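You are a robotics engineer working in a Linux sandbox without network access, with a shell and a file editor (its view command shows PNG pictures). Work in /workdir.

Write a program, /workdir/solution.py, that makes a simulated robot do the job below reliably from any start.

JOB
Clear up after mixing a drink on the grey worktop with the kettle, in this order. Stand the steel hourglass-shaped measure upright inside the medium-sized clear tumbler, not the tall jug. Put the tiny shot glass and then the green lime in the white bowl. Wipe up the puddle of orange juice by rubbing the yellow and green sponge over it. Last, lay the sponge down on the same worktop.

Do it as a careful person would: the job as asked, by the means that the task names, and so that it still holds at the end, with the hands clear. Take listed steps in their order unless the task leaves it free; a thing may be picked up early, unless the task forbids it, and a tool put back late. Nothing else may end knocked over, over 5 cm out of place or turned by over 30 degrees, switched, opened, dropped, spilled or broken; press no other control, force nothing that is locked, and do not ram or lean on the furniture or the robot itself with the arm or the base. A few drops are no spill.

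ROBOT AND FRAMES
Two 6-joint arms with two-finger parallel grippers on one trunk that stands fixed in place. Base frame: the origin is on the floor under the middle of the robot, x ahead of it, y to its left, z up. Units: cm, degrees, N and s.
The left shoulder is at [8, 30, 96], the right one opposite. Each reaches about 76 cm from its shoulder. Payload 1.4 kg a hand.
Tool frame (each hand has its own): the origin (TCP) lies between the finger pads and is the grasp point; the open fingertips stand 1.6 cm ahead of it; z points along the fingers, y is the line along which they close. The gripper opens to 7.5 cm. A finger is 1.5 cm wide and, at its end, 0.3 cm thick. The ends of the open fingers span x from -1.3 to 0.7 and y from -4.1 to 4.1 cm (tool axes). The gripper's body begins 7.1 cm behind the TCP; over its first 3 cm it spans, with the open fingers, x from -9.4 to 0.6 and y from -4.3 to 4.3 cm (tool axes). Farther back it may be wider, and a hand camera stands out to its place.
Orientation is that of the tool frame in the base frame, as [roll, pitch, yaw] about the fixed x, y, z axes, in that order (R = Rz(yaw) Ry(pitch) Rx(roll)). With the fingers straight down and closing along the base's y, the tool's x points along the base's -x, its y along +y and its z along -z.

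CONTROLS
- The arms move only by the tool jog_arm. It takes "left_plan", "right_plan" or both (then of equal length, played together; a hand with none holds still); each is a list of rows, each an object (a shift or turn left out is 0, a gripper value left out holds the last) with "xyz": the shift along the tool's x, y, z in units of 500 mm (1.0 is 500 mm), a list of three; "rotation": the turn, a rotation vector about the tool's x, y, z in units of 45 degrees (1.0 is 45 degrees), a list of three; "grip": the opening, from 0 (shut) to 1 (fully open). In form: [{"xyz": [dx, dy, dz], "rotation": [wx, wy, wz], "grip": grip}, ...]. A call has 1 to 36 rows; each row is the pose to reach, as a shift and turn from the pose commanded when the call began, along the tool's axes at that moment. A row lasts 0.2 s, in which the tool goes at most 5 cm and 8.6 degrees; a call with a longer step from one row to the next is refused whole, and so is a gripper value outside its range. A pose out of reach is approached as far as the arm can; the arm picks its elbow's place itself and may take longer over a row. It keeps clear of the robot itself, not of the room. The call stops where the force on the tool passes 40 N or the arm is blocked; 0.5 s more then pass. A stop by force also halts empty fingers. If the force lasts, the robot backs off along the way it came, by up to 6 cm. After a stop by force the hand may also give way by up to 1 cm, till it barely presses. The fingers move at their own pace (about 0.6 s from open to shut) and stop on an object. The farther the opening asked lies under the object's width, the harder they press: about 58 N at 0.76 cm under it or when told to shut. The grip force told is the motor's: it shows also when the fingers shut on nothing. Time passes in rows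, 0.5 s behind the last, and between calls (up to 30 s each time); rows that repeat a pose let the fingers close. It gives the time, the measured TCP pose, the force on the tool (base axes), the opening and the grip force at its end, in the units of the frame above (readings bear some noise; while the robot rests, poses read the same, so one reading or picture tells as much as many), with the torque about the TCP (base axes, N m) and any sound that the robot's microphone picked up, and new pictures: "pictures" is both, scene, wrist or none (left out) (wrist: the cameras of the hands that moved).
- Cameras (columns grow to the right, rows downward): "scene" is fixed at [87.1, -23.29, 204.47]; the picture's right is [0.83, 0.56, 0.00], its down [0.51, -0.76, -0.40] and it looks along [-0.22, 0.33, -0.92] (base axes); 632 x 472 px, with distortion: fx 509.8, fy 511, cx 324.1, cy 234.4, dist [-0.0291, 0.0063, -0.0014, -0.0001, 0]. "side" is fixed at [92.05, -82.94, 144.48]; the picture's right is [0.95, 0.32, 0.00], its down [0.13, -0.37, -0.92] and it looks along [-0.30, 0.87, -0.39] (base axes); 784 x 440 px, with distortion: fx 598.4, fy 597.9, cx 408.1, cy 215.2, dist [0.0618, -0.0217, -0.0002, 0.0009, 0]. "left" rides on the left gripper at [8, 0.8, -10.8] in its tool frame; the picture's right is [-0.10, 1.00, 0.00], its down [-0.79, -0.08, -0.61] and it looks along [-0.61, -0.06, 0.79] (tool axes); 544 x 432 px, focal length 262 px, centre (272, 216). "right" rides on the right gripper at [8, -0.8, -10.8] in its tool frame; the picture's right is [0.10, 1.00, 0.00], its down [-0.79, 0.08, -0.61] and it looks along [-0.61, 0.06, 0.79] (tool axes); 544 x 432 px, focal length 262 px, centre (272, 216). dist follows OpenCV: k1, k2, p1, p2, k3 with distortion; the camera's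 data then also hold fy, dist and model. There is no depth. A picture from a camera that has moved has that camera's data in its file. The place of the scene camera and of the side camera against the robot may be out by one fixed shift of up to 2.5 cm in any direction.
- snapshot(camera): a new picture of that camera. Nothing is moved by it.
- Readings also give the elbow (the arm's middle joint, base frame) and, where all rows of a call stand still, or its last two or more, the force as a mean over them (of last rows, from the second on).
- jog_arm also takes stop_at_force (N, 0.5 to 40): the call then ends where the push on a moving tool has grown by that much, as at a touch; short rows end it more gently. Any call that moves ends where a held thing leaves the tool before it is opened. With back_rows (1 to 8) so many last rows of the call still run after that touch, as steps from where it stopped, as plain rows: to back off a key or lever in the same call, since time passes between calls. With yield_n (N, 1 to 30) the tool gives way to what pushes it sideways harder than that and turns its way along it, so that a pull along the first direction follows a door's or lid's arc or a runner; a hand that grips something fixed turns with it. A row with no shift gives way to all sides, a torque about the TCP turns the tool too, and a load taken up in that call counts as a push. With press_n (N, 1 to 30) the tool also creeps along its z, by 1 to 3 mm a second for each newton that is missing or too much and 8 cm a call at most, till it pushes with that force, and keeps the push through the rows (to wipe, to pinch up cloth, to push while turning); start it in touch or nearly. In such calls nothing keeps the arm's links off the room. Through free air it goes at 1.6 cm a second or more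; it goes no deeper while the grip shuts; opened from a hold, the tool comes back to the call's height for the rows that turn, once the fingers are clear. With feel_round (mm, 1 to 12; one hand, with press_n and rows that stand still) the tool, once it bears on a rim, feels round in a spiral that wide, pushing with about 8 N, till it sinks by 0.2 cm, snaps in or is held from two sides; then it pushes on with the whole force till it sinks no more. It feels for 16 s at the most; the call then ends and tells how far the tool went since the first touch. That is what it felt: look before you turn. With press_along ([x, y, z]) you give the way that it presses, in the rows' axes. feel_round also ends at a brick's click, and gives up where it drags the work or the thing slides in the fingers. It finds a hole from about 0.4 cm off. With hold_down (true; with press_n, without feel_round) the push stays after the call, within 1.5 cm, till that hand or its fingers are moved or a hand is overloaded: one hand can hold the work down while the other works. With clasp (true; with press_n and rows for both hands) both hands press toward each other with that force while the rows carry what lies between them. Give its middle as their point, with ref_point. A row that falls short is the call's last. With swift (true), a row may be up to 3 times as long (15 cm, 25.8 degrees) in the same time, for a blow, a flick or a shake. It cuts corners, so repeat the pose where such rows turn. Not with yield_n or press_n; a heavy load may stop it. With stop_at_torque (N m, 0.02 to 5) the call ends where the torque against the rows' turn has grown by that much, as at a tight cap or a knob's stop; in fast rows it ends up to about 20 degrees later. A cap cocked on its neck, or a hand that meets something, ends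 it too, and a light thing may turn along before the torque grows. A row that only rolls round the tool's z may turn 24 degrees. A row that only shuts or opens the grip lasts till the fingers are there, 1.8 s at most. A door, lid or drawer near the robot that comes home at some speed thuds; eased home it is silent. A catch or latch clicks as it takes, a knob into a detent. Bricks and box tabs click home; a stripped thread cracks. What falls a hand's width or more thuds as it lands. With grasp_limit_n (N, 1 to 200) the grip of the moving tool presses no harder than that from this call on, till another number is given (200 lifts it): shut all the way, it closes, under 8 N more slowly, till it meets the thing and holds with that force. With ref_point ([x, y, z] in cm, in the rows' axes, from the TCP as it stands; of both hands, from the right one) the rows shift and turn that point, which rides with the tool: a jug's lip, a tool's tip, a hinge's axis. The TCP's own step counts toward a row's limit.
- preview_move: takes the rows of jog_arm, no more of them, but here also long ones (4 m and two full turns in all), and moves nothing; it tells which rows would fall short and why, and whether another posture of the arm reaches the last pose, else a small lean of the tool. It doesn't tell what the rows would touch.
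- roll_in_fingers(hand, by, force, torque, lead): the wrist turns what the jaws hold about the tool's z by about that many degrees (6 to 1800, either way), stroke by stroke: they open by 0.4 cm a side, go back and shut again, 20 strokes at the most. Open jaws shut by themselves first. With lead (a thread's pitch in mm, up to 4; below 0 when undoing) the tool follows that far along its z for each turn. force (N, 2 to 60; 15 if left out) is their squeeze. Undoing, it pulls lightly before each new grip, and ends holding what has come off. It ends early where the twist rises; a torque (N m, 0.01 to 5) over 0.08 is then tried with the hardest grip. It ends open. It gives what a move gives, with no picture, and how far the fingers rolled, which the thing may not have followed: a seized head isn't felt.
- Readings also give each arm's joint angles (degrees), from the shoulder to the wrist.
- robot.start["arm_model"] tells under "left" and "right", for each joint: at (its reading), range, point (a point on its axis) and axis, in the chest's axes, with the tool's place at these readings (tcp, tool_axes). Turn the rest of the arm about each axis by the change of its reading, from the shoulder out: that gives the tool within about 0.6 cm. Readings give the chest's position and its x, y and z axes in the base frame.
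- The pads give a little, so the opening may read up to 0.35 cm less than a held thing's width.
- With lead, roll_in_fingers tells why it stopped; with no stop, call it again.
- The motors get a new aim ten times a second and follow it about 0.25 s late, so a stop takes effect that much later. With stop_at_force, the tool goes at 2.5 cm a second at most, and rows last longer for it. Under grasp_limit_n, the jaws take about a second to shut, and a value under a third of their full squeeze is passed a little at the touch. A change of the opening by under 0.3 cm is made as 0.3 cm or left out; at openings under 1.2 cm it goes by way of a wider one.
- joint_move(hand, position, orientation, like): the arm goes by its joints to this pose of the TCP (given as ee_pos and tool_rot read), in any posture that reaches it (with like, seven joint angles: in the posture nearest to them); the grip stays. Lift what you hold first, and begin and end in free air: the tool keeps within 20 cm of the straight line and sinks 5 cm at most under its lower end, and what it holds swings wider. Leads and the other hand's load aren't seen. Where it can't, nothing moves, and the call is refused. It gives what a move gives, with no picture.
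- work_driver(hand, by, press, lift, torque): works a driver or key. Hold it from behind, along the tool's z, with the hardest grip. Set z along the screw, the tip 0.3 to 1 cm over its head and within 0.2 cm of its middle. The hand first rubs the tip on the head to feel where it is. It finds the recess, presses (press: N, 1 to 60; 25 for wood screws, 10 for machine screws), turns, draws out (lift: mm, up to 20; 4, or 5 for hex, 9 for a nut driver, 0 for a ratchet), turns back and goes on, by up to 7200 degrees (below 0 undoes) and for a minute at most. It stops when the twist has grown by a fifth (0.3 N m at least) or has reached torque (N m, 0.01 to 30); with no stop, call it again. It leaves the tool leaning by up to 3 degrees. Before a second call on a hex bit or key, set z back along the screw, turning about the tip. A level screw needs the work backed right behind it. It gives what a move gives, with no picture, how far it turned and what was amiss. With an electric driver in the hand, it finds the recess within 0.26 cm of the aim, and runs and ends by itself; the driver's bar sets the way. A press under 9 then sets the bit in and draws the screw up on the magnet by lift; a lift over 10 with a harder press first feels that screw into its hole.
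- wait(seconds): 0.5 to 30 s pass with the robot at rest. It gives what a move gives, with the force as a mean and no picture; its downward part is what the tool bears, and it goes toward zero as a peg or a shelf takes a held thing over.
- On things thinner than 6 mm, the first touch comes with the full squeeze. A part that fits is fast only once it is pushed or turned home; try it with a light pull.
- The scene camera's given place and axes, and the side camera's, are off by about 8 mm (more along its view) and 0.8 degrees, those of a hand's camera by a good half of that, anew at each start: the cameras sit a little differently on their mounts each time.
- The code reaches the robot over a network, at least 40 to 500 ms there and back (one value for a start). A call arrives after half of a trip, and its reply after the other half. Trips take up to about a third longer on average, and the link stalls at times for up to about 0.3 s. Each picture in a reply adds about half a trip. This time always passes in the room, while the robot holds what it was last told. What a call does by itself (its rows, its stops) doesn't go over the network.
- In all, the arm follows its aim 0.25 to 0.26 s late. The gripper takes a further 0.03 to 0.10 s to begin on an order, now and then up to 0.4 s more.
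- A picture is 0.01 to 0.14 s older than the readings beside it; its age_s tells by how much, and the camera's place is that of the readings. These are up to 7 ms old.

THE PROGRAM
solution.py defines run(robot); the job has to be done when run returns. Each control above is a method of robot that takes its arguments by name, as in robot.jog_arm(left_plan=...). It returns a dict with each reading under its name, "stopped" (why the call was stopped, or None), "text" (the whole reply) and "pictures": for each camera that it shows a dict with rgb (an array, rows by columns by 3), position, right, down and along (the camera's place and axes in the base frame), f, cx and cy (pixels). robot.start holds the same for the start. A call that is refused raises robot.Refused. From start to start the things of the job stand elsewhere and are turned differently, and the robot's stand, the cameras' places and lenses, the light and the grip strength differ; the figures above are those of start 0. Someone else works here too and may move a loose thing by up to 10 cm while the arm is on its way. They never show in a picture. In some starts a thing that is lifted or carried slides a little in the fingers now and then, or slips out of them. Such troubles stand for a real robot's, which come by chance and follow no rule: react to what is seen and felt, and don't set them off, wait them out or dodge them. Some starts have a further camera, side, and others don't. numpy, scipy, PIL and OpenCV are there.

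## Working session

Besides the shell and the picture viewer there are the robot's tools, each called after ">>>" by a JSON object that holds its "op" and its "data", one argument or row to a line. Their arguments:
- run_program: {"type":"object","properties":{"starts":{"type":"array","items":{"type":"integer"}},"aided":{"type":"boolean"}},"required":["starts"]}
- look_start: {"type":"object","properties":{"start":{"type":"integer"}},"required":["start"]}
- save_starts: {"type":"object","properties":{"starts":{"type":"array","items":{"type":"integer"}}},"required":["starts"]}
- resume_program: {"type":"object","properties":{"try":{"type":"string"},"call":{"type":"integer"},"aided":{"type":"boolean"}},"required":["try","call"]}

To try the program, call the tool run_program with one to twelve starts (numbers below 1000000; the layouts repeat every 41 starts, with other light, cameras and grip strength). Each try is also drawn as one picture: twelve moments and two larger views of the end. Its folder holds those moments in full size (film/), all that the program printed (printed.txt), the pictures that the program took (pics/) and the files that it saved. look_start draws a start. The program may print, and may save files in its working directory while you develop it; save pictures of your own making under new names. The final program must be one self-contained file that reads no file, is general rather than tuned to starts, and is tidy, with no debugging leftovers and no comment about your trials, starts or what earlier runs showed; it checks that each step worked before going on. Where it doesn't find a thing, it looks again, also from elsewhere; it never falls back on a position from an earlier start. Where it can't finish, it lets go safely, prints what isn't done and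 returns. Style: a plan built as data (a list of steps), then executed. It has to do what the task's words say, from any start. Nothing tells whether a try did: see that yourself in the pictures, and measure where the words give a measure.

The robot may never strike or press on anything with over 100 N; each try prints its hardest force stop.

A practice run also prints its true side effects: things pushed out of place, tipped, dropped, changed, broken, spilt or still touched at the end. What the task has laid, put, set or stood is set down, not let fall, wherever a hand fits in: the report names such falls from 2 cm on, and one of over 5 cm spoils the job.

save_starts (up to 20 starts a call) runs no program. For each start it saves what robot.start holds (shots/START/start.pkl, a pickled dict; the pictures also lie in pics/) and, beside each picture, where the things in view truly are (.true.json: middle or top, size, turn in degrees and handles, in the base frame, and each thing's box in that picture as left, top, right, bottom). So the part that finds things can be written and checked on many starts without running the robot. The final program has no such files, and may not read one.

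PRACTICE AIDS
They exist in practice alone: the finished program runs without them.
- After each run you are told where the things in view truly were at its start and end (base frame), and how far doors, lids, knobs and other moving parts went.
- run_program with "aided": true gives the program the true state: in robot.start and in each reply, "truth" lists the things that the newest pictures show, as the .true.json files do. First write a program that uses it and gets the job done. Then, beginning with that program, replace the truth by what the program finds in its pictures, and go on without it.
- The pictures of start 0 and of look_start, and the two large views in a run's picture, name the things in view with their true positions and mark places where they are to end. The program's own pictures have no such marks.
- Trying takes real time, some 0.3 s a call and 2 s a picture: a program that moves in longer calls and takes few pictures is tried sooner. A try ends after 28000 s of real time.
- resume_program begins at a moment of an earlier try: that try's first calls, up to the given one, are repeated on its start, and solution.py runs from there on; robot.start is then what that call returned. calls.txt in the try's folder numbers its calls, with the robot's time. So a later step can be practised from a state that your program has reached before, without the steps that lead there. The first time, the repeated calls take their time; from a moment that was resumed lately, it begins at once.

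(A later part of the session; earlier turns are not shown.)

```bash
cd /workdir && cat src/a_base.py src/b_pictures.py
```

```text
"""Clear up after mixing a drink.

The overhead camera finds the things. One filter fuses their outlines in the overhead and hand
pictures, and so learns the places of the things, the errors of the camera mounts and the errors of
the joint readings together. Every grasp and every set-down is chosen among many hand attitudes by
reach and clearance, aimed with a close look, and checked afterwards. Units: cm, degrees, N.
"""
import copy
from dataclasses import dataclass
from functools import lru_cache

import cv2
import numpy as np
from scipy.spatial.transform import Rotation

# ------------------------------------------------------------------------------------------ shapes

TOP = 91.0                                   # height of the worktop
WORKTOP = (59.6, 74.9)                       # its depth, and its width from the wall to the sink
PROFILES = {                                 # round things: (height, radius) from foot to rim
    "measure": [(0, 1.9), (3.7, 0.82), (8.8, 2.15)],
    "tumbler": [(0, 3.55), (8.8, 3.95)],
    "shot glass": [(0, 1.8), (6.0, 2.38)],
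    "bowl": [(0, 3.4), (0.7, 3.5), (2, 5.3), (3, 6.15), (4, 6.8), (5, 7.15), (6.8, 7.45)],
    "mug": [(0, 3.9), (9.5, 3.95)],
    "kettle": [(0, 8.95), (2.3, 8.95), (2.4, 7.9), (21.3, 5.9)],
}
HOLLOWS = {                                  # inner walls, from the floor to the rim
    "tumbler": [(1.5, 3.35), (8.8, 3.7)],
    "bowl": [(1.1, 3.1), (2, 4.6), (3, 5.6), (4, 6.35), (5, 6.8), (6.8, 7.1)],
}
SWITCH = -60.0                               # where the kettle's switch is, from its handle
BOXES = {                                    # other parts: (yaw, middle, half sizes)
    "kettle": [(0, (9.6, 0, 12.5), (3.6, 1.3, 7.5)), (SWITCH, (10.2, 0, 3.6), (2.2, 1.4, 1.2))],
    "mug": [(0, (5.6, 0, 5.2), (2.1, 0.8, 3.3))],
    "sponge": [(0, (0, 0, 1.6), (4.5, 3.0, 1.6))],
}
LIME = np.array([2.85, 2.37, 2.37])          # half axes
SPONGE = np.array([4.6, 3.1, 1.6])           # half sizes
SPONGE_PAD = 0.65                            # thickness of its green side
GAP = 7.5                                    # the gripper's full opening
FINGER_EDGE = np.array([                     # a finger's outline in the hand camera; y from its pad
    [0.95, 1.84, -4.79], [0.69, 0.70, -1.30], [0.59, 0.27, 1.55], [0.51, 0, 1.50],
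    [-0.55, 0.03, 1.51], [-1.62, 0.01, 0.27], [-2.96, 0.09, -1.24]])
HANDS = ("left", "right")
UP = np.array([0.0, 0.0, 1.0])


class Trouble(Exception):
    """Something is not as the step expected; the step may be tried anew."""


def unit(v):
    v = np.asarray(v, float)
    return v / (np.linalg.norm(v, axis=-1, keepdims=True) + 1e-12)


def turn(vector):
    """Rotation matrices of rotation vectors."""
    return Rotation.from_rotvec(np.reshape(vector, (-1, 3)), degrees=True).as_matrix().reshape(np.shape(vector) + (3,))


def turn_of(matrix):
    """Rotation vector of a rotation matrix."""
    return Rotation.from_matrix(matrix).as_rotvec(degrees=True)


def apply(matrices, vectors):
    return np.einsum("...ij,...j->...i", matrices, vectors)


def attitude(heading, lean, roll=0.0):
    """Tool axes with the fingers leaning from straight down toward a heading."""
    angles = np.stack(np.broadcast_arrays(heading, 180.0 - np.asarray(lean), roll), -1)
    return Rotation.from_euler("ZYZ", angles, degrees=True).as_matrix()


def compass(angle):
    a = np.radians(angle)
    return np.stack([np.cos(a), np.sin(a), np.zeros_like(a)], -1)


def bearing(v):
    return np.degrees(np.arctan2(v[..., 1], v[..., 0]))


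def round_angles(count):
    return np.linspace(0, 360, count, endpoint=False)


def grid(*axes):
    return np.stack(np.meshgrid(*axes, indexing="ij"), -1).reshape(-1, len(axes))


def tool_pose(reply, hand):
    axes = Rotation.from_euler("xyz", reply[hand + "_tool_rot"], degrees=True).as_matrix()
    return np.array(reply[hand + "_ee_pos"], float), axes


# -------------------------------------------------------------------------------------- kinematics

class Kinematics:
    """One arm: a turret, three parallel hinges, a sideways wrist hinge and a roll."""

    def __init__(self, start, hand):
        model, used = start["arm_model"][hand], [0, 1, 3, 4, 5, 6]
        chest = np.array(start["chest position"])
        self.points = points = np.array(model["point"])[used] + chest
        self.axes = axes = unit(np.array(model["axis"])[used])
        self.at = np.array(model["at"])[used]
        self.range = np.array(model["range"])[used]
        self.tcp = np.array(model["tcp"]) + chest
        self.tool = Rotation.from_matrix(np.array(model["tool_axes"]).T).as_matrix()
        self.side = -np.sign(axes[0, 2])
        self.foot = points[0] * [1, 1, 0] + points[1, 2] * UP
        self.offset = np.linalg.norm(points[1] - self.foot)
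        wrist = points[5] + axes[5] * ((points[4] - points[5]) @ axes[5])
        links = np.diff([points[1], points[2], points[3], wrist], axis=0)
        self.upper, self.fore, self.palm = np.linalg.norm(links, axis=1)
        self.wrist = self.tool.T @ (wrist - self.tcp)
        self.bend = self.at[2] - np.degrees(np.arccos(unit(links[0]) @ unit(links[1])))

    def forward(self, joints):
        """The tool's place and axes. Takes arrays of postures too."""
        place, axes = self.tcp, self.tool
        for k in reversed(range(6)):
            rotation = turn(self.axes[k] * (joints[..., k, None] - self.at[k]))
            place, axes = self.points[k] + apply(rotation, place - self.points[k]), rotation @ axes
        return place, axes

    def inverse(self, place, axes):
        """Joint angles, and the reach (cm) that is left over. Takes arrays of poses too."""
        wrist = place + axes @ self.wrist - self.foot
        swing = bearing(wrist)
        out, across, fingers = compass(swing), compass(swing + 90), axes[..., :, 2]
        pitch = np.arctan2((fingers * out).sum(-1), fingers[..., 2]) % (2 * np.pi)
        r = (wrist * out).sum(-1) - self.offset - self.palm * np.sin(pitch)
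        h = wrist[..., 2] - self.palm * np.cos(pitch)
        span = np.hypot(r, h)
        cosine = (span ** 2 - self.upper ** 2 - self.fore ** 2) / (2 * self.upper * self.fore)
        elbow = np.arccos(np.clip(cosine, -1, 1))
        shoulder = np.arctan2(r, h) - np.arctan2(self.fore * np.sin(elbow),
                                                 self.upper + self.fore * np.cos(elbow))
        elbow = elbow + np.radians(self.bend)
        sideways = np.pi / 2 + self.side * np.arcsin(np.clip((fingers * across).sum(-1), -1, 1))
        level = out * np.cos(pitch)[..., None] - UP * np.sin(pitch)[..., None]
        roll = -self.side * np.arctan2((np.cross(level, axes[..., :, 0]) * fingers).sum(-1),
                                       (level * axes[..., :, 0]).sum(-1))
        joints = np.stack([np.radians(-self.side * swing), shoulder, elbow,
                           pitch - shoulder - elbow, sideways, roll], -1)
        return np.degrees(joints), self.upper + self.fore - span

    def spare(self, place, axes, errors, shift):
        """Room left to the limits of reach and of the joints (4 degrees count as 1 cm), truly and as read."""
        rooms = []
        for target, offsets in ((place, 0), (place - shift, errors)):
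            joints, reach = self.inverse(target, axes)
            rooms += [reach, np.minimum(joints - offsets - self.range[:, 0], self.range[:, 1] + offsets - joints).min(-1) / 4]
        return np.min(rooms, axis=0)

    @lru_cache(16)
    def nudges(self, joints):
        """Turns of the joints that shift the tool by 1 cm along each base axis and keep its attitude."""
        place, axes = self.forward(joints + 0.01 * np.eye(7, 6, -1))
        rates = np.hstack([np.degrees(place[1:] - place[0]) / 100, turn_of(axes[1:] @ axes[0].T)]) / 0.01
        return np.degrees(rates @ np.linalg.inv(rates.T @ rates + 0.012 ** 2 * np.eye(6)))[:, :3] / 100

    def skeleton(self, joints):
        """Shoulder, elbow, end of the forearm and wrist."""
        out = compass(-self.side * joints[..., 0])
        pitches = np.radians(np.cumsum(joints[..., 1:4], -1) - [0, self.bend, 0])
        points = [self.foot + self.offset * out]
        for k, length in enumerate((self.upper, self.fore, self.palm)):
            pitch = pitches[..., k, None]
            points.append(points[-1] + length * (out * np.sin(pitch) + UP * np.cos(pitch)))
        return np.stack(points, -2)


# ---------------------------------------------------------------------------------------- pictures

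class Lens:
    """A camera's place, axes and optics."""

    def __init__(self, picture):
        self.place = np.array(picture["position"], float)
        axes = np.array([picture["right"], picture["down"], picture["along"]], float).T
        self.axes = Rotation.from_matrix(axes).as_matrix()
        self.focal = np.array([picture["f"], picture.get("fy", picture["f"])])
        self.centre = np.array([picture["cx"], picture["cy"]]) - 0.5
        self.dist = np.array(picture.get("dist", np.zeros(5)), float)

    def at(self, place, axes):
        lens = copy.copy(self)
        lens.place, lens.axes = place, axes
        return lens

    def depth(self, points):
        return (points - self.place) @ self.axes[:, 2]

    def project(self, points):
        local = (points - self.place) @ self.axes
        flat = np.clip(local[..., :2] / np.maximum(local[..., 2:], 0.1), -3, 3)
        if self.dist.any():
            k1, k2, p1, p2, k3 = self.dist
            x, y = flat[..., 0], flat[..., 1]
            r2 = x * x + y * y
            gain = 1 + r2 * (k1 + r2 * (k2 + r2 * k3))
            flat = np.stack([x * gain + 2 * p1 * x * y + p2 * (r2 + 2 * x * x),
                             y * gain + p1 * (r2 + 2 * y * y) + 2 * p2 * x * y], -1)
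        return flat * self.focal + self.centre


def sample(image, pixels):
    """Interpolated image values at an array of pixels."""
    flat = np.asarray(pixels, np.float32).reshape(-1, 2)
    rows = np.pad(flat, ((0, -len(flat) % 512), (0, 0))).reshape(-1, 512, 2)
    values = cv2.remap(image, rows, None, cv2.INTER_LINEAR, borderMode=cv2.BORDER_REPLICATE)
    return values.reshape((-1,) + image.shape[2:])[:len(flat)].reshape(pixels.shape[:-1] + image.shape[2:])


def blur(image, sigma):
    return cv2.GaussianBlur(image, (0, 0), sigma)


def disc(radius):
    return cv2.getStructuringElement(cv2.MORPH_ELLIPSE, (2 * radius + 1, 2 * radius + 1))


class View:
    """One picture with the readings beside it, and its brightness and colour maps."""

    def __init__(self, reply, camera):
        picture = reply["pictures"][camera]
        self.camera, self.reply, self.lens = camera, reply, Lens(picture)
        self.log = np.log(np.asarray(picture["rgb"], np.float32) + 6)
        self.size = np.array(self.log.shape[1::-1])
        self.maps, self.slopes = {}, {}

    def balance(self, pixels):
        """Express brightness and colours against the grey found at these pixels."""
        pixels = pixels[self.shows(pixels)]
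        red, green, blue = np.moveaxis(self.log, -1, 0)
        raw = np.stack([self.log.mean(-1), red - green, blue - green], -1)
        grey = np.median(sample(raw, pixels) if len(pixels) > 30 else raw[::8, ::8].reshape(-1, 3), 0)
        light, red, blue = np.moveaxis(raw - grey, -1, 0)
        lit = np.clip(light + 2.0, 0, 0.6) / 0.6
        self.maps = {
            "light": np.ascontiguousarray(light),
            "lime": lit * np.clip(-blue / 1.1 - 3 * np.maximum(red, 0) - 2 * np.maximum(0.5 * blue - red, 0), 0, 1),
            "green": lit * np.clip((0.16 * blue - red) / 0.5, 0, 1),
            "orange": lit * np.clip((red + 0.3 * blue) / 0.14, 0, 1) * np.clip(-blue / 0.1, 0, 1),
            "cream": lit * np.clip(-blue / 0.14, 0, 1) * np.clip((blue + 0.55) / 0.2, 0, 1),
        }
        self.slopes = {}

    def shows(self, pixels, margin=3):
        return ((pixels > margin) & (pixels < self.size - 1 - margin)).all(-1)

    def slope(self, name):
        """Gradient of a map; for 'glass', the structure tensor of the brightness."""
        if name not in self.slopes:
            image = blur(self.maps["light"], 0.6) if name == "glass" else blur(self.maps[name], 0.9)
            gx, gy = cv2.Sobel(image, -1, 1, 0) / 8, cv2.Sobel(image, -1, 0, 1) / 8
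            self.slopes[name] = (blur(np.dstack([gx * gx - gy * gy, 2 * gx * gy, gx * gx + gy * gy]), 1.0)
                                 if name == "glass" else np.dstack([gx, gy]))
        return self.slopes[name]

    def edge(self, kind, pixels, normals):
        """Strength (1 is a fair edge) of an edge of this kind, across these outward normals."""
        nx, ny = normals[..., 0], normals[..., 1]
        if kind == "outer":                  # the outermost among the edges in glass or bright steel
            here, *beyond = (np.tanh(self.edge("glass", pixels + step * normals, normals) / 2) for step in (0, 4, 7))
            return 3 * (here - 0.65 * np.maximum(np.max(beyond, 0), 0))
        if kind == "glass":
            tensor = sample(self.slope("glass"), pixels)
            across = tensor[..., 0] * (nx * nx - ny * ny) + tensor[..., 1] * 2 * nx * ny
            return (np.sqrt(np.maximum(tensor[..., 2] + across, 0) / 2)
                    - np.sqrt(np.maximum(tensor[..., 2] - across, 0) / 2)) / 0.012
        name, scale = {"bright": ("light", -0.03), "dark": ("light", 0.04)}.get(kind, (kind, -0.08))
        slope = sample(self.slope(name), pixels)
        return (slope[..., 0] * nx + slope[..., 1] * ny) / scale


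# ------------------------------------------------------------------------------------------ things

@dataclass
class Thing:
    """A thing with its foot's middle at `foot`, and its own axes."""
    name: str
    foot: np.ndarray
    axes: np.ndarray
    border: np.ndarray = None                # a puddle's shape

    def world(self, points):
        return self.foot + np.asarray(points, float) @ self.axes.T

    def own(self, points):
        return (points - self.foot) @ self.axes

    @property
    def yaw(self):
        return bearing(self.axes[:, 0])

    @property
    def height(self):
        if self.name in PROFILES:
            return PROFILES[self.name][-1][0]
        return {"lime": 2 * LIME[2], "sponge": 2 * SPONGE[2]}.get(self.name, 0.0)

    @property
    def pivot(self):
        """The point about which it may be turned as it is set down."""
        return UP * LIME[2] * (self.name == "lime")

    def hulls(self):
        """Convex point sets that make up the thing's body."""
        spokes = compass(round_angles(16))
        if self.name == "lime":
            return [self.world(np.vstack([(spokes * np.cos(a) + UP * np.sin(a)) * LIME + UP * LIME[2]
                                          for a in np.radians([-75, -35, 0, 35, 75])]))]
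        rings = [self.world(spokes * r + UP * z) for z, r in PROFILES.get(self.name, [])]
        corners = grid(np.linspace(-1, 1, 4), [-1, 0, 1], [-1, 1])
        return ([np.vstack(pair) for pair in zip(rings, rings[1:])] +
                [self.world((middle + corners * half) @ turn(UP * yaw).T)
                 for yaw, middle, half in BOXES.get(self.name, [])])

    def distance(self, points):
        """How far points are from the thing (negative inside it)."""
        own = self.own(points)
        if self.name == "worktop":
            x, y, z = np.moveaxis(own, -1, 0)
            return np.minimum(np.maximum(-x, z), np.minimum(np.maximum(-x - 4, -y), WORKTOP[0] - x))
        if self.name == "lime":
            return (np.linalg.norm((own - UP * LIME[2]) / LIME, axis=-1) - 1) * LIME[2]
        result = np.full(own.shape[:-1], np.inf)
        if self.name in PROFILES:
            table = section(self.name)
            rows = np.clip((own[..., 2] + 10) * 20 + 0.5, 0, len(table) - 1).astype(int)
            result = table[rows, np.minimum(np.hypot(own[..., 0], own[..., 1]) * 20 + 0.5, 399).astype(int)]
        for yaw, middle, half in BOXES.get(self.name, []):
            excess = abs(own @ turn(UP * yaw) - middle) - half
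            result = np.minimum(result, np.linalg.norm(np.maximum(excess, 0), axis=-1) + np.minimum(excess.max(-1), 0))
        return result

    def outline(self, eye):
        """Edges seen from `eye`, as (kind, points, tangents, outward directions)."""
        eye = self.own(eye)
        if self.name == "worktop":
            along = np.linspace(0, 1, 24)[:, None]
            depth, width = WORKTOP
            edges = [("bright", [depth, -22, 0] - along * [0, width - 22, 0], [0, 1, 0], [1, 0, 0])]
            if eye[2] > 60:
                edges.append(("bright", along * [0.6 * depth, 0, 0], [1, 0, 0], [0, 1, 0]))
        elif self.name == "puddle":
            tangents = unit(np.roll(self.border, -1, 0) - np.roll(self.border, 1, 0))
            edges = [("orange", self.border, tangents, np.cross(tangents, UP))]
        elif self.name == "sponge":
            edges = [("green", *sponge_border(eye))]
        elif self.name == "lime":
            edges = [("lime", *lime_border(eye))]
        else:
            edges = round_edges(self.name, eye)
        return [(kind, self.world(points), np.broadcast_to(tangents, points.shape) @ self.axes.T,
                 np.broadcast_to(out, points.shape) @ self.axes.T)
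                for kind, points, tangents, out in edges if len(points)]


@lru_cache(None)
def section(name):
    """Distances to a round thing, by height (from 10 cm below it) and radius, in steps of 0.5 mm."""
    inner = HOLLOWS.get(name, PROFILES[name][-1:])
    polygon = np.array([(0, 0)] + PROFILES[name] + inner[::-1] + [(inner[0][0], 0)])
    body = cv2.fillPoly(np.zeros((900, 400), np.uint8), [np.int32(np.round((polygon[:, ::-1] + [0, 10]) * 20))], 1)
    outside, inside = (cv2.distanceTransform(mask, cv2.DIST_L2, cv2.DIST_MASK_PRECISE) for mask in (1 - body, body))
    return (outside - inside) / 20


def sponge_border(eye):
    """The border of the green pad: its lower edge on the sides that face the eye."""
    points, out = [], []
    for normal, count in (([1, 0, 0], 7), ([-1, 0, 0], 7), ([0, 1, 0], 10), ([0, -1, 0], 10)):
        along, middle = np.cross(UP, normal) * (SPONGE - 0.8), normal * SPONGE
        height = 2 * SPONGE[2] - (SPONGE_PAD if (eye - middle) @ normal > 0 else 0.1)
        points.append(middle + UP * height + np.linspace(-1, 1, count)[:, None] * along)
        out.append(np.tile(normal, (count, 1)))
    return np.vstack(points), np.cross(UP, np.vstack(out)), np.vstack(out)


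def lime_border(eye):
    sight = (eye - UP * LIME[2]) / LIME
    near = 1 / np.linalg.norm(sight)
    u = unit(np.cross(sight, [1, 0.3, 0]) + np.cross(sight, UP) * 3)
    out = compass(round_angles(32)) @ np.array([u, np.cross(unit(sight), u), 0 * u])
    points = unit(sight) * near + out * np.sqrt(max(1 - near ** 2, 0))
    return points * LIME + UP * LIME[2], np.cross(unit(sight), out) * LIME, out * LIME


def round_edges(name, eye):
    profile = np.array(PROFILES[name])
    height, radius = profile[-1]
    slope = (eye[2] - height) / np.hypot(*eye[:2])
    spokes = compass(round_angles(48 if radius > 3 else 32))
    if eye[2] < height:                      # from below, only the near side of the rim shows
        spokes = compass(bearing(eye) + np.linspace(-70, 70, 20))
    side_kind = "glass" if name == "tumbler" else "outer"
    dark = slope > {"measure": 0.25, "shot glass": 1.5}.get(name, np.inf)
    kind = "bright" if name == "bowl" else "dark" if dark else side_kind
    radius -= 0.1 * (name == "tumbler")
    edges = [(kind, spokes * radius + UP * height, np.cross(UP, spokes), spokes + 20 * UP * (eye[2] < height))]
    if slope < 1.5 and name != "bowl":
        z = np.linspace(0.6, height - 0.4, 12)
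        r = np.interp(z, *profile.T)
        flare = (np.interp(z + 0.05, *profile.T) - r) / 0.05
        cosine = (r + flare * (eye[2] - z)) / np.hypot(*eye[:2])
        z, r, flare, cosine = (v[abs(cosine) < 0.95, None] for v in (z, r, flare, cosine))
        for side in (-1, 1):
            out = compass(bearing(eye) + side * np.degrees(np.arccos(cosine[:, 0])))
            edges.append((side_kind, out * r + UP * z, out * flare + UP, out))
        out = compass(bearing(eye) + np.linspace(-55, 55, 16))
        edges.append((side_kind, out * profile[0, 1], np.cross(UP, out), out - UP))
    return edges


def finger_outline(gap):
    """The fingers' edges in the tool frame, in the form of Thing.outline."""
    edges = []
    for side in (-1, 1):
        corners = (FINGER_EDGE + [0, gap / 2, 0]) * [1, side, 1]
        points = np.vstack([a + (b - a) * (np.arange(n)[:, None] + 0.5) / n
                            for a, b, n in zip(corners, corners[1:], (6, 6, 2, 5, 4, 5))])
        tangents = np.repeat(unit(np.diff(corners, axis=0)), (6, 6, 2, 5, 4, 5), axis=0)
        edges.append(("dark", points, tangents, points - [-0.3, side * (gap / 2 + 0.15), -3.0]))
    return edges


@lru_cache(None)
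def hand_balls(gap):
    """Balls that fill the hand with its camera, as rows of x, y, z (tool frame) and radius."""
    finger = [(1.35, 0.18, (0.4, -0.4)), (0.0, 0.27, (0.35, -0.6, -1.5)), (-1.3, 0.38, (0.3, -1.2, -2.6)),
              (-3.0, 0.65, (0.2, -2.0, -4.3)), (-4.8, 0.95, (0.0, -3.0, -6.2)), (-6.5, 1.3, (-0.3, -4.0, -7.6))]
    balls = [(x, side * (gap / 2 + r), z, r) for z, r, xs in finger for x in xs for side in (-1, 1)]
    balls += [(x - 0.3, side * (gap / 2 + y - 0.3), z, 0.35) for side in (-1, 1)
              for x, y, z in np.linspace(FINGER_EDGE[1], FINGER_EDGE[0], 6, endpoint=False).tolist() + [[1, 2, -5.3], [1, 2.3, -6]]]
    balls += [(x, y, -8.7, 3.0) for x in (-1.8, -7.0) for y in (-2.5, 2.5)]
    balls += [(-4.4, 0, -13, 4.0), (-9, 0, -17, 4.0), (1.5, 0, -12, 1.4), (5, 0, -12, 1.4), (9, 0, -12, 2.3)]
    return np.array(balls)


def hand_hulls(gap):
    """Convex point sets that make up the hand, in the tool frame."""
    hulls = [grid([-9.4, 0.9], [-5, 5], [-10, -6])]
    for side in (-1, 1):
        for part in (FINGER_EDGE[1:], np.vstack([FINGER_EDGE[[0, 1, 6]], [[1, 2.6, -7], [-8.7, 0, -6]]])):
            hulls.append((part + [0, gap / 2, 0]) * [1, side, 1])
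    return hulls
```

```bash
cd /workdir && cat src/c_overhead.py src/d_world.py
```

```text
# ------------------------------------------------------------------------- finding things from above

class Overhead:
    """A picture redrawn as a plan of the worktop, and the finders that work on such plans."""

    STEP = 0.25
    MARGIN = 3.0

    def __init__(self, view, lens, worktop):
        self.view, self.lens, self.worktop = view, lens, worktop
        self.xs = np.arange(-self.MARGIN, WORKTOP[0], self.STEP)
        self.ys = np.arange(-WORKTOP[1] - self.MARGIN, 0, self.STEP)
        self.cells = worktop.world(grid(self.xs, self.ys, [0])).reshape(len(self.xs), len(self.ys), 3)

    def plan(self, name, height):
        return sample(self.view.maps[name], self.lens.project(self.cells + UP * height))

    def circles(self, name, height, radii, count=24):
        """For each direction in turn, plans of the values that lie at these radii from each cell."""
        fine = self.STEP / 2
        pad = int(max(radii) / fine) + 2
        xs, ys = (v[0] + fine * np.arange(-pad, 2 * len(v) + pad) for v in (self.xs, self.ys))
        pixels = self.lens.project(self.worktop.world(grid(xs[::4], ys[::4], [height])))
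        pixels = pixels.reshape(len(xs[::4]), len(ys[::4]), 2).astype(np.float32)
        pixels = cv2.warpAffine(pixels, np.eye(2, 3) * 4, (len(ys), len(xs)), borderMode=cv2.BORDER_REPLICATE)
        plan = cv2.remap(self.view.maps[name], pixels, None, cv2.INTER_CUBIC, borderMode=cv2.BORDER_REPLICATE)
        for spoke in compass(round_angles(count)):
            shifts = pad + np.round(np.outer(radii, spoke[:2]) / fine).astype(int)
            yield [plan[i:i + 2 * len(self.xs):2, j:j + 2 * len(self.ys):2] for i, j in shifts]

    def ring_scores(self, name, base=0.0):
        """How well each cell does as the middle of a round thing whose foot stands `base` high."""
        height = base + PROFILES[name][-1][0]

        def mean(values):
            total = count = 0
            for count, value in enumerate(values, 1):
                total = total + np.clip(value, -1, 1)
            return total / count

        if name == "tumbler":
            return mean((np.minimum(a, c) - b) / 0.06 for a, b, c in self.circles("light", height, (3.3, 3.85, 4.4)))
        if name == "shot glass":
            return mean((np.minimum(a, d) - np.minimum(b, c)) / 0.15
                        for a, b, c, d in self.circles("light", height, (1.2, 1.95, 2.15, 2.85)))
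        if name == "measure":
            step = mean((b - a) / 0.4 for a, b in self.circles("light", height, (1.65, 2.6)))
            plan = self.plan("light", height)
            dark = cv2.erode(blur(plan, 2), disc(5))
            glint = cv2.dilate(cv2.morphologyEx(self.plan("light", height - 3), cv2.MORPH_TOPHAT, disc(6)), disc(4))
            return 0.5 * step + 0.25 * np.clip(-dark / 0.4 - 1.5, -1, 1) + 0.25 * np.clip(glint / 0.4 - 1, -1, 1)
        if name == "bowl":
            return mean(np.minimum(b - c, a + 0.15) / 0.15 for a, b, c in self.circles("light", height, (5, 7.1, 7.9)))
        if name == "mug":
            cream = mean(2 * a - 1 for a, in self.circles("cream", height, (3.4,)))
            return (cream + mean((b - a) / 0.15 for a, b in self.circles("light", height, (2.9, 3.7)))) / 2
        ring = mean(np.clip(np.minimum(b - a - 0.2, -0.9 - a) / 0.3, 0, 1)
                    for a, b in self.circles("light", 2.3, (8.4, 9.4), 48))
        return ring + mean((-0.4 - a) / 0.3 for a, in self.circles("light", height, (4.5,))) / 2 - 0.5

    def best_ring(self, name, free, base=0.0):
        """The likeliest foot of a round thing among the `free` cells, and its score."""
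        own = self.worktop.own(self.cells)
        free = free & (own[..., 0] > 0) & (own[..., 0] < WORKTOP[0] - 8) & (own[..., 1] > -WORKTOP[1] - 1) & (own[..., 1] < -2)
        scores = np.where(free, blur(self.ring_scores(name, base), 0.6), -1)
        best = np.unravel_index(scores.argmax(), scores.shape)
        return self.cells[best] + UP * base, float(scores[best])

    def handle_yaw(self, name, foot):
        """The direction in which the mug's or the kettle's handle stands out."""
        yaws = round_angles(72)
        spots = {"mug": [(0, 6.6, z) for z in (3.5, 5, 6.5, 8)],
                 "kettle": [(0, 11.7, z) for z in (9, 13, 17)] + [(SWITCH, r, 4) for r in (10.5, 11, 11.5)]}[name]
        pixels = self.lens.project(np.stack([foot + compass(yaws + a) * r + UP * z for a, r, z in spots], 1))
        if name == "mug":
            values = sample(self.view.maps["cream"], pixels)
        else:
            values = np.clip(-sample(self.view.maps["light"], pixels), 0, 0.8)
        beside = np.maximum(np.roll(values, 3, 0), np.roll(values, -3, 0))
        return yaws[(values - 0.7 * beside).mean(1).argmax()]

    def blobs(self, colour, height, level=0.5):
        """Patches of a colour, largest first, as (area, cells, border)."""
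        mask = (blur(self.plan(colour, height), 0.7) > level).astype(np.uint8)
        found = []
        for contour in cv2.findContours(mask, cv2.RETR_EXTERNAL, cv2.CHAIN_APPROX_NONE)[0]:
            filled = cv2.drawContours(np.zeros_like(mask), [contour], 0, 1, -1) > 0
            found.append((filled.sum() * self.STEP ** 2, self.cells[filled],
                          self.cells[contour[:, 0, 1], contour[:, 0, 0]]))
        return sorted(found, key=lambda blob: -blob[0])

    def find_blob(self, name, base=0.0):
        """The foot and the long direction of the lime or the sponge, or None."""
        colour, height, low, high = {"lime": ("lime", LIME[2], 12, 32), "sponge": ("green", 2 * SPONGE[2], 30, 70)}[name]
        for area, cells, _ in self.blobs(colour, base + height):
            if low < area < high:
                long = np.linalg.eigh(np.cov(cells[:, :2].T))[1][:, 1]
                return cells.mean(0) + UP * base, bearing(long)
        return None

    def find_puddle(self):
        """The middle of the puddle and its border (anticlockwise, about the middle), or None."""
        for area, cells, border in self.blobs("orange", 0.0)[:1]:
            if area > 5:
                middle = cells.mean(0)
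                border = sum(np.roll(border - middle, k, 0) for k in (-1, 0, 1)) / 3
                if np.cross(border, np.roll(border, -1, 0))[:, 2].sum() < 0:
                    border = border[::-1]
                out = np.cross(unit(np.roll(border, -2, 0) - np.roll(border, 2, 0)), UP)
                return middle, (border + out * self.STEP / 2)[::2]
        return None


def find_worktop(view, lens):
    """The worktop's front corner at the wall and its turn, from its front, back and side edges."""
    depth, width = WORKTOP

    def strength(points, out):
        pixels = lens.project(points)
        edge = view.edge("bright", pixels, unit(lens.project(points + out) - pixels))
        return (edge / (1 + abs(edge)) * view.shows(pixels)).mean(-1)

    best = (-np.inf,)
    fronts, sides = np.arange(22, 65, 0.25), np.arange(20, 85, 0.25)
    for yaw in np.arange(-8, 8.1, 0.5):
        axes = turn(UP * yaw)
        lines = grid(fronts, np.linspace(-15, 30, 30), [TOP]).reshape(len(fronts), -1, 3) @ axes.T
        x = strength(lines, -axes[:, 0]) + strength(lines + depth * axes[:, 0], axes[:, 0])
        front = fronts[x.argmax()]
        lines = grid(sides, front + np.linspace(2, 0.6 * depth, 24), [TOP])[:, [1, 0, 2]]
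        y = strength(lines.reshape(len(sides), -1, 3) @ axes.T, axes[:, 1])
        y += 0.3 * (sides - sides[0]) / np.ptp(sides)
        if x.max() + y.max() > best[0]:
            best = (x.max() + y.max(), axes @ [front, sides[y.argmax()], TOP], yaw)
    return best[1:]


# -------------------------------------------------------------------------------- what the robot knows

class Cover:
    """Which body is nearest to the camera at each pixel."""

    def __init__(self, view, lens, bodies, bowl=None):
        self.view, self.lens, self.bowl = view, lens, bowl
        self.names = list(bodies)
        self.owner = np.full(view.size[::-1], -1, np.int16)
        self.depth = np.full(view.size[::-1], np.inf, np.float32)
        hulls = [(np.linalg.norm(hull.mean(0) - lens.place), k, hull)
                 for k, name in enumerate(self.names) for hull in bodies[name] if lens.depth(hull).max() > 1]
        for depth, k, hull in sorted(hulls, key=lambda entry: -entry[0]):
            polygon = cv2.convexHull(np.round(lens.project(hull)).astype(np.int32))
            for image, value in ((self.owner, k), (self.depth, float(depth))):
                cv2.fillConvexPoly(image, polygon, value)
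                cv2.polylines(image, [polygon], True, value, 5)

    def sees(self, points, name=None, bulk=0.0):
        """Which points lie in the picture with no other body in front of them."""
        pixels = self.lens.project(points)
        x, y = np.moveaxis(np.clip(np.round(pixels), 0, self.view.size - 1).astype(int), -1, 0)
        clear = self.depth[y, x] > np.linalg.norm(points - self.lens.place, axis=-1) + bulk
        if name in self.names:
            clear |= self.owner[y, x] == self.names.index(name)
        if self.bowl and name != "bowl":
            rim, (height, width) = self.bowl.foot, HOLLOWS["bowl"][-1]
            sight = self.lens.place - points
            crossing = points + sight * np.maximum(rim[2] + height - points[..., 2:], 0) / np.maximum(sight[..., 2:], 0.1)
            inside = (clear | (self.owner[y, x] == self.names.index("bowl"))) & (apart(crossing, rim) < width - 0.3)
            clear = np.where(apart(points, rim) < width, inside, clear)
        return clear & self.view.shows(pixels) & (self.lens.depth(points) > 3)


class World:
    """A Kalman filter over the things' poses and the errors of the cameras and joint readings."""

    SPREADS = {                              # shifts and turns that are expected before anything is seen
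        "scene": [1.6] * 3 + [0.6] * 3,      # of the overhead camera
        "joints": [0.45, 0.45, 0.45, 3.8, 2.6, 2.6, 0.5, 0.5, 0.5],     # of the six joints, then of the tool
        "mount": [0.45] * 3 + [0.3] * 3,     # of a hand camera
        "play": [0.15] * 3 + [0.35] * 3,     # of a hand, new with each picture
    }
    SEEN = {"puddle": 0.45, "lime": 0.45, "sponge": 0.4, "bowl": 0.35, "worktop": 0.35, "fingers": 0.3,
            "measure": 0.3, "tumbler": 0.3, "shot glass": 0.3}
    CLEAR = ("tumbler", "shot glass")

    def __init__(self, start):
        self.kinematics = {hand: Kinematics(start, hand) for hand in HANDS}
        self.state, self.spread, self.slots = np.zeros(0), np.zeros((0, 0)), {}
        self.things = {}
        self.holders = {}                    # the hands that carry things; these are kept in the tool frame
        self.renew("scene", self.SPREADS["scene"])
        for hand in HANDS:
            for part in ("joints", "mount", "play"):
                self.renew((hand, part), self.SPREADS[part])

    def renew(self, key, spreads):
        """Forget what is known of these entries of the state, or add them."""
        if key not in self.slots:
            self.slots[key] = len(self.state) + np.arange(len(spreads))
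            self.state = np.pad(self.state, (0, len(spreads)))
            self.spread = np.pad(self.spread, (0, len(spreads)))
        slot = self.slots[key]
        self.state[slot] = self.spread[slot] = self.spread[:, slot] = 0
        self.loosen(key, spreads)

    def loosen(self, key, spreads):
        self.spread[self.slots[key], self.slots[key]] += np.square(spreads)

    def put(self, thing, doubt, holder=None):
        self.forget(thing.name)
        self.things[thing.name] = thing
        if holder:
            self.holders[thing.name] = holder
        self.renew(thing.name, doubt * self.freedom(thing.name))

    def forget(self, name):
        self.things.pop(name, None)
        self.holders.pop(name, None)

    def freedom(self, name):
        """The shifts and turns that a thing can make, for each centimetre of doubt."""
        if name in self.holders:
            return np.array([1, 0.05, 1, 0, 10, 0])
        raised = name == "lime" and self.things[name].foot[2] > TOP + 0.5
        return np.array([1, 1, 0.4 * raised, 0, 0, {"lime": 10, "sponge": 5, "worktop": 0.3}.get(name, 0)])

    def thing(self, name, state=None):
        if name not in self.things:
            raise Trouble(f"the {name} is not to be seen")
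        change, thing = (self.state if state is None else state)[self.slots[name]], self.things[name]
        rotation = turn(change[3:])
        foot = rotation @ thing.foot if name in self.holders else thing.foot
        return Thing(name, foot + change[:3], rotation @ thing.axes, thing.border)

    def standing(self):
        return [self.thing(name) for name in self.things if name not in self.holders]

    def load(self, hand):
        return next((self.thing(name) for name, holder in self.holders.items() if holder == hand), None)

    def errors(self, hand, state=None):
        """The errors of an arm's joint readings, and the shift that keeps its tool near where it is read."""
        arm, errors = self.kinematics[hand], (self.state if state is None else state)[self.slots[hand, "joints"]]
        return errors[:6], errors[6:] + arm.tcp - arm.forward(arm.at + errors[:6])[0]

    def pose_at(self, hand, joints, state=None):
        """Where the tool truly is when the joints read so."""
        arm, play = self.kinematics[hand], (self.state if state is None else state)[self.slots[hand, "play"]]
        errors, shift = self.errors(hand, state)
        place, axes = arm.forward(joints + errors + arm.nudges(tuple(joints)) @ shift)
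        return place + play[:3], turn(play[3:]) @ axes

    def true_pose(self, hand, reply, state=None):
        return self.pose_at(hand, self.kinematics[hand].inverse(*tool_pose(reply, hand))[0], state)

    def read_joints(self, hand, place, axes):
        """How the joints read when the tool truly is there."""
        arm, (errors, shift) = self.kinematics[hand], self.errors(hand)
        target, axes = place - shift, turn(-self.state[self.slots[hand, "play"]][3:]) @ axes
        joints = arm.inverse(target, axes)[0] - errors
        for _ in range(4):
            target = target + 0.8 * np.clip(place - self.pose_at(hand, joints)[0], -0.7, 0.7)
            closer, reach = arm.inverse(target, axes)
            if reach < 0.3:
                break
            joints = closer - errors
        return joints

    def lens(self, view, state=None, in_hand=False):
        """A picture's camera in the base frame, or a hand camera in its tool's frame."""
        state = self.state if state is None else state
        if view.camera == "scene":
            error = state[self.slots["scene"]]
            return view.lens.at(view.lens.place + error[:3], turn(error[3:]) @ view.lens.axes)
        read_place, read_axes = tool_pose(view.reply, view.camera)
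        error = state[self.slots[view.camera, "mount"]]
        place = read_axes.T @ (view.lens.place - read_place) + error[:3]
        axes = turn(error[3:]) @ read_axes.T @ view.lens.axes
        if in_hand:
            return view.lens.at(place, axes)
        tool_place, tool_axes = self.true_pose(view.camera, view.reply, state)
        return view.lens.at(tool_place + tool_axes @ place, tool_axes @ axes)

    def cover(self, view, without=()):
        bodies = {thing.name: thing.hulls() for thing in self.standing() if thing.name not in self.CLEAR + without}
        for hand, arm in self.kinematics.items():
            place, axes = self.true_pose(hand, view.reply)
            bodies[hand] = [place + hull @ axes.T for hull in hand_hulls(view.reply[hand + "_finger_gap"])]
            if self.load(hand):
                bodies[hand] += [place + hull @ axes.T for hull in self.load(hand).hulls()]
            if view.camera != hand:
                joints = np.vstack([arm.skeleton(arm.inverse(place, axes)[0]), place + axes @ [-4.4, 0, -9]])
                ball = unit(grid([-1, 0, 1], [-1, 0, 1], [-1, 0, 1]))
                bodies[hand] += [np.vstack([a + 4.5 * ball, b + 4.5 * ball]) for a, b in zip(joints, joints[1:])]
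                bodies[hand] += [place + (ball * r + [x, y, z]) @ axes.T for x, y, z, r in hand_balls(GAP)[-4:]]
        return Cover(view, self.lens(view), bodies, self.thing("bowl") if "bowl" in bodies else None)

    def track(self, view, name, cover=None, doubt=0.0, spotted=False):
        """Search a picture for a thing's outline near where it is expected, and learn from it.

        With `doubt` the thing may have been moved about that far; a thing that has been `spotted`
        in this very picture is not searched for. Returns how well the outline was seen, or None
        if it is out of sight.
        """
        hand, in_hand = view.camera, name == "fingers" or name in self.holders
        keys = ["scene"] if hand == "scene" else [(hand, "mount")] + [(hand, "joints"), (hand, "play")] * (not in_hand)
        slots = np.concatenate([self.slots[key] for key in keys + [name] if key in self.slots])
        lens = self.lens(view, in_hand=in_hand)
        edges = finger_outline(view.reply[hand + "_finger_gap"]) if name == "fingers" else self.thing(name).outline(lens.place)
        points = np.vstack([edge[1] for edge in edges])
        if name == "fingers":
            shown = view.shows(lens.project(points))
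        elif in_hand:
            shown = Cover(view, lens, {hand: hand_hulls(view.reply[hand + "_finger_gap"])}).sees(points, bulk=4)
        else:
            shown = cover.sees(points, name)
        if shown.sum() < max(12, (0.35 if hand == "scene" else 0.22) * len(shown)):
            return None
        kinds, normals = (v[shown] for v in outline_normals(lens, edges))
        own = points[shown] if name == "fingers" else self.thing(name).own(points[shown])

        def pixels(change):
            state = self.state.copy()
            state[slots] += change
            return self.lens(view, state, in_hand).project(own if name == "fingers" else self.thing(name, state).world(own))

        def fitted(spreads):
            spread = self.spread[np.ix_(slots, slots)] + np.diag(np.pad(spreads, (len(slots) - 6, 0)) ** 2)
            scope = np.diag(np.pad(0.2 * self.freedom(name), (len(slots) - 6, 0)) ** 2) if spotted else spread
            return OutlineFit(view, pixels, kinds, normals, spread, scope)

        fit = fitted(np.zeros(6))
        if doubt and (in_hand or shown.mean() > 0.35):
            moved = fitted(doubt * self.freedom(name))
            if moved.score > max(fit.score + (0.06 if hand == "scene" else 0.2), self.SEEN[name] + 0.12):
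                self.loosen(name, doubt * self.freedom(name))
                fit = moved
        if fit.score > self.SEEN[name]:
            gain = self.spread[:, slots] @ fit.rows.T @ np.linalg.inv(fit.total)
            self.state = self.state + gain @ fit.surprise
            self.spread = self.spread - gain @ fit.total @ gain.T
        return fit.score


def outline_normals(lens, edges):
    """Each outline point's kind of edge and its outward normal in the picture."""
    points, tangents, out = (np.vstack([edge[k] for edge in edges]) for k in (1, 2, 3))
    pixels = lens.project(points)
    normals = unit(lens.project(points + 0.02 * unit(tangents)) - pixels)[:, ::-1] * [1, -1]
    normals *= np.sign(((lens.project(points + 0.02 * unit(out)) - pixels) * normals).sum(-1, keepdims=True))
    return np.concatenate([[edge[0]] * len(edge[1]) for edge in edges]), normals


class OutlineFit:
    """Fits an outline to a picture. `pixels` gives its points for a change of some parameters."""

    def __init__(self, view, pixels, kinds, normals, spread, scope):
        self.view, self.pixels, self.kinds, self.normals, self.spread = view, pixels, kinds, normals, spread
        self.change = np.zeros(len(spread))
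        self.search(scope)
        for reach in (4.5, 3.0, 2.0)[kinds[0] not in ("green", "lime"):]:
            self.refine(reach)
        self.score = float(self.grade(self.pixels(self.change)))

    def strength(self, pixels):
        """Edge strengths at pixels of shape (..., points, 2)."""
        result = np.zeros(pixels.shape[:-1], np.float32)
        for kind in set(self.kinds):
            these = self.kinds == kind
            result[..., these] = self.view.edge(kind, pixels[..., these, :], self.normals[these])
        return result * self.view.shows(pixels, 1)

    def grade(self, pixels):
        strength = self.strength(pixels)
        return (strength / (1 + abs(strength))).mean(-1)

    def linearise(self):
        now = self.pixels(self.change)
        steps = 0.01 * np.eye(len(self.change))
        return now, np.stack([(self.pixels(self.change + step) - now) / 0.01 for step in steps], -1)

    def search(self, scope):
        """Try the outline on a grid along the three ways in which it is least certain."""
        now, slopes = self.linearise()
        values, vectors = np.linalg.eigh(scope)
        root = vectors * np.sqrt(np.maximum(values, 0))
        _, sizes, ways = np.linalg.svd(np.einsum("ni,nij->nj", self.normals, slopes) @ root, full_matrices=False)
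        sizes, ways = sizes[:3] * np.sqrt(2 / len(now)), ways[:3]
        centre, half = np.zeros(3), np.full(3, 3.5)
        while True:
            step = max(1.2, (np.prod(np.maximum(2 * half * sizes, 1.2)) / 9000) ** (1 / 3))
            counts = np.floor(half * sizes / step).astype(int)
            tries = centre + grid(*[np.arange(-n, n + 1) * step / max(size, 1e-6) for n, size in zip(counts, sizes)])
            changes = tries @ ways @ root.T
            shifts = (changes @ slopes.reshape(-1, len(root)).T).astype(np.float32)
            grades = self.grade(now.astype(np.float32) + shifts.reshape(len(tries), -1, 2))
            best = (grades - 0.006 * np.square(tries).sum(1)).argmax()
            centre, half = tries[best], 2 * step / np.maximum(sizes, 1e-6)
            if step <= 1.2:
                self.change = changes[best]
                return

    def refine(self, reach):
        """Match each point to the nearest edge along its normal, and solve for the parameters."""
        now, slopes = self.linearise()
        offsets = np.arange(-reach, reach + 0.01, 0.25)
        strength = self.strength(now + offsets[:, None, None] * self.normals)
        peaks = np.zeros_like(strength)
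        peaks[1:-1] = np.where((strength[1:-1] >= strength[:-2]) & (strength[1:-1] > strength[2:]), strength[1:-1], 0)
        peaks = peaks / (1 + abs(peaks)) * np.exp(-0.5 * (offsets[:, None] / reach) ** 2)
        found, quality = offsets[peaks.argmax(0)], peaks.max(0)
        self.rows = np.einsum("ni,nij->nj", self.normals, slopes)
        self.surprise = found + self.rows @ self.change
        shared = np.column_stack([self.normals, np.ones(len(now))]) * 0.45
        expected = self.rows @ self.spread @ self.rows.T + shared @ shared.T
        misfit = found
        for _ in range(3):
            noise = np.where(quality > 0.2, 0.35 * (1 + misfit ** 2) / np.maximum(quality, 0.2), 1e4)
            self.total = expected + np.diag(noise)
            weights = np.linalg.solve(self.total, self.surprise)
            misfit = noise * weights
        self.change = self.spread @ self.rows.T @ weights
```

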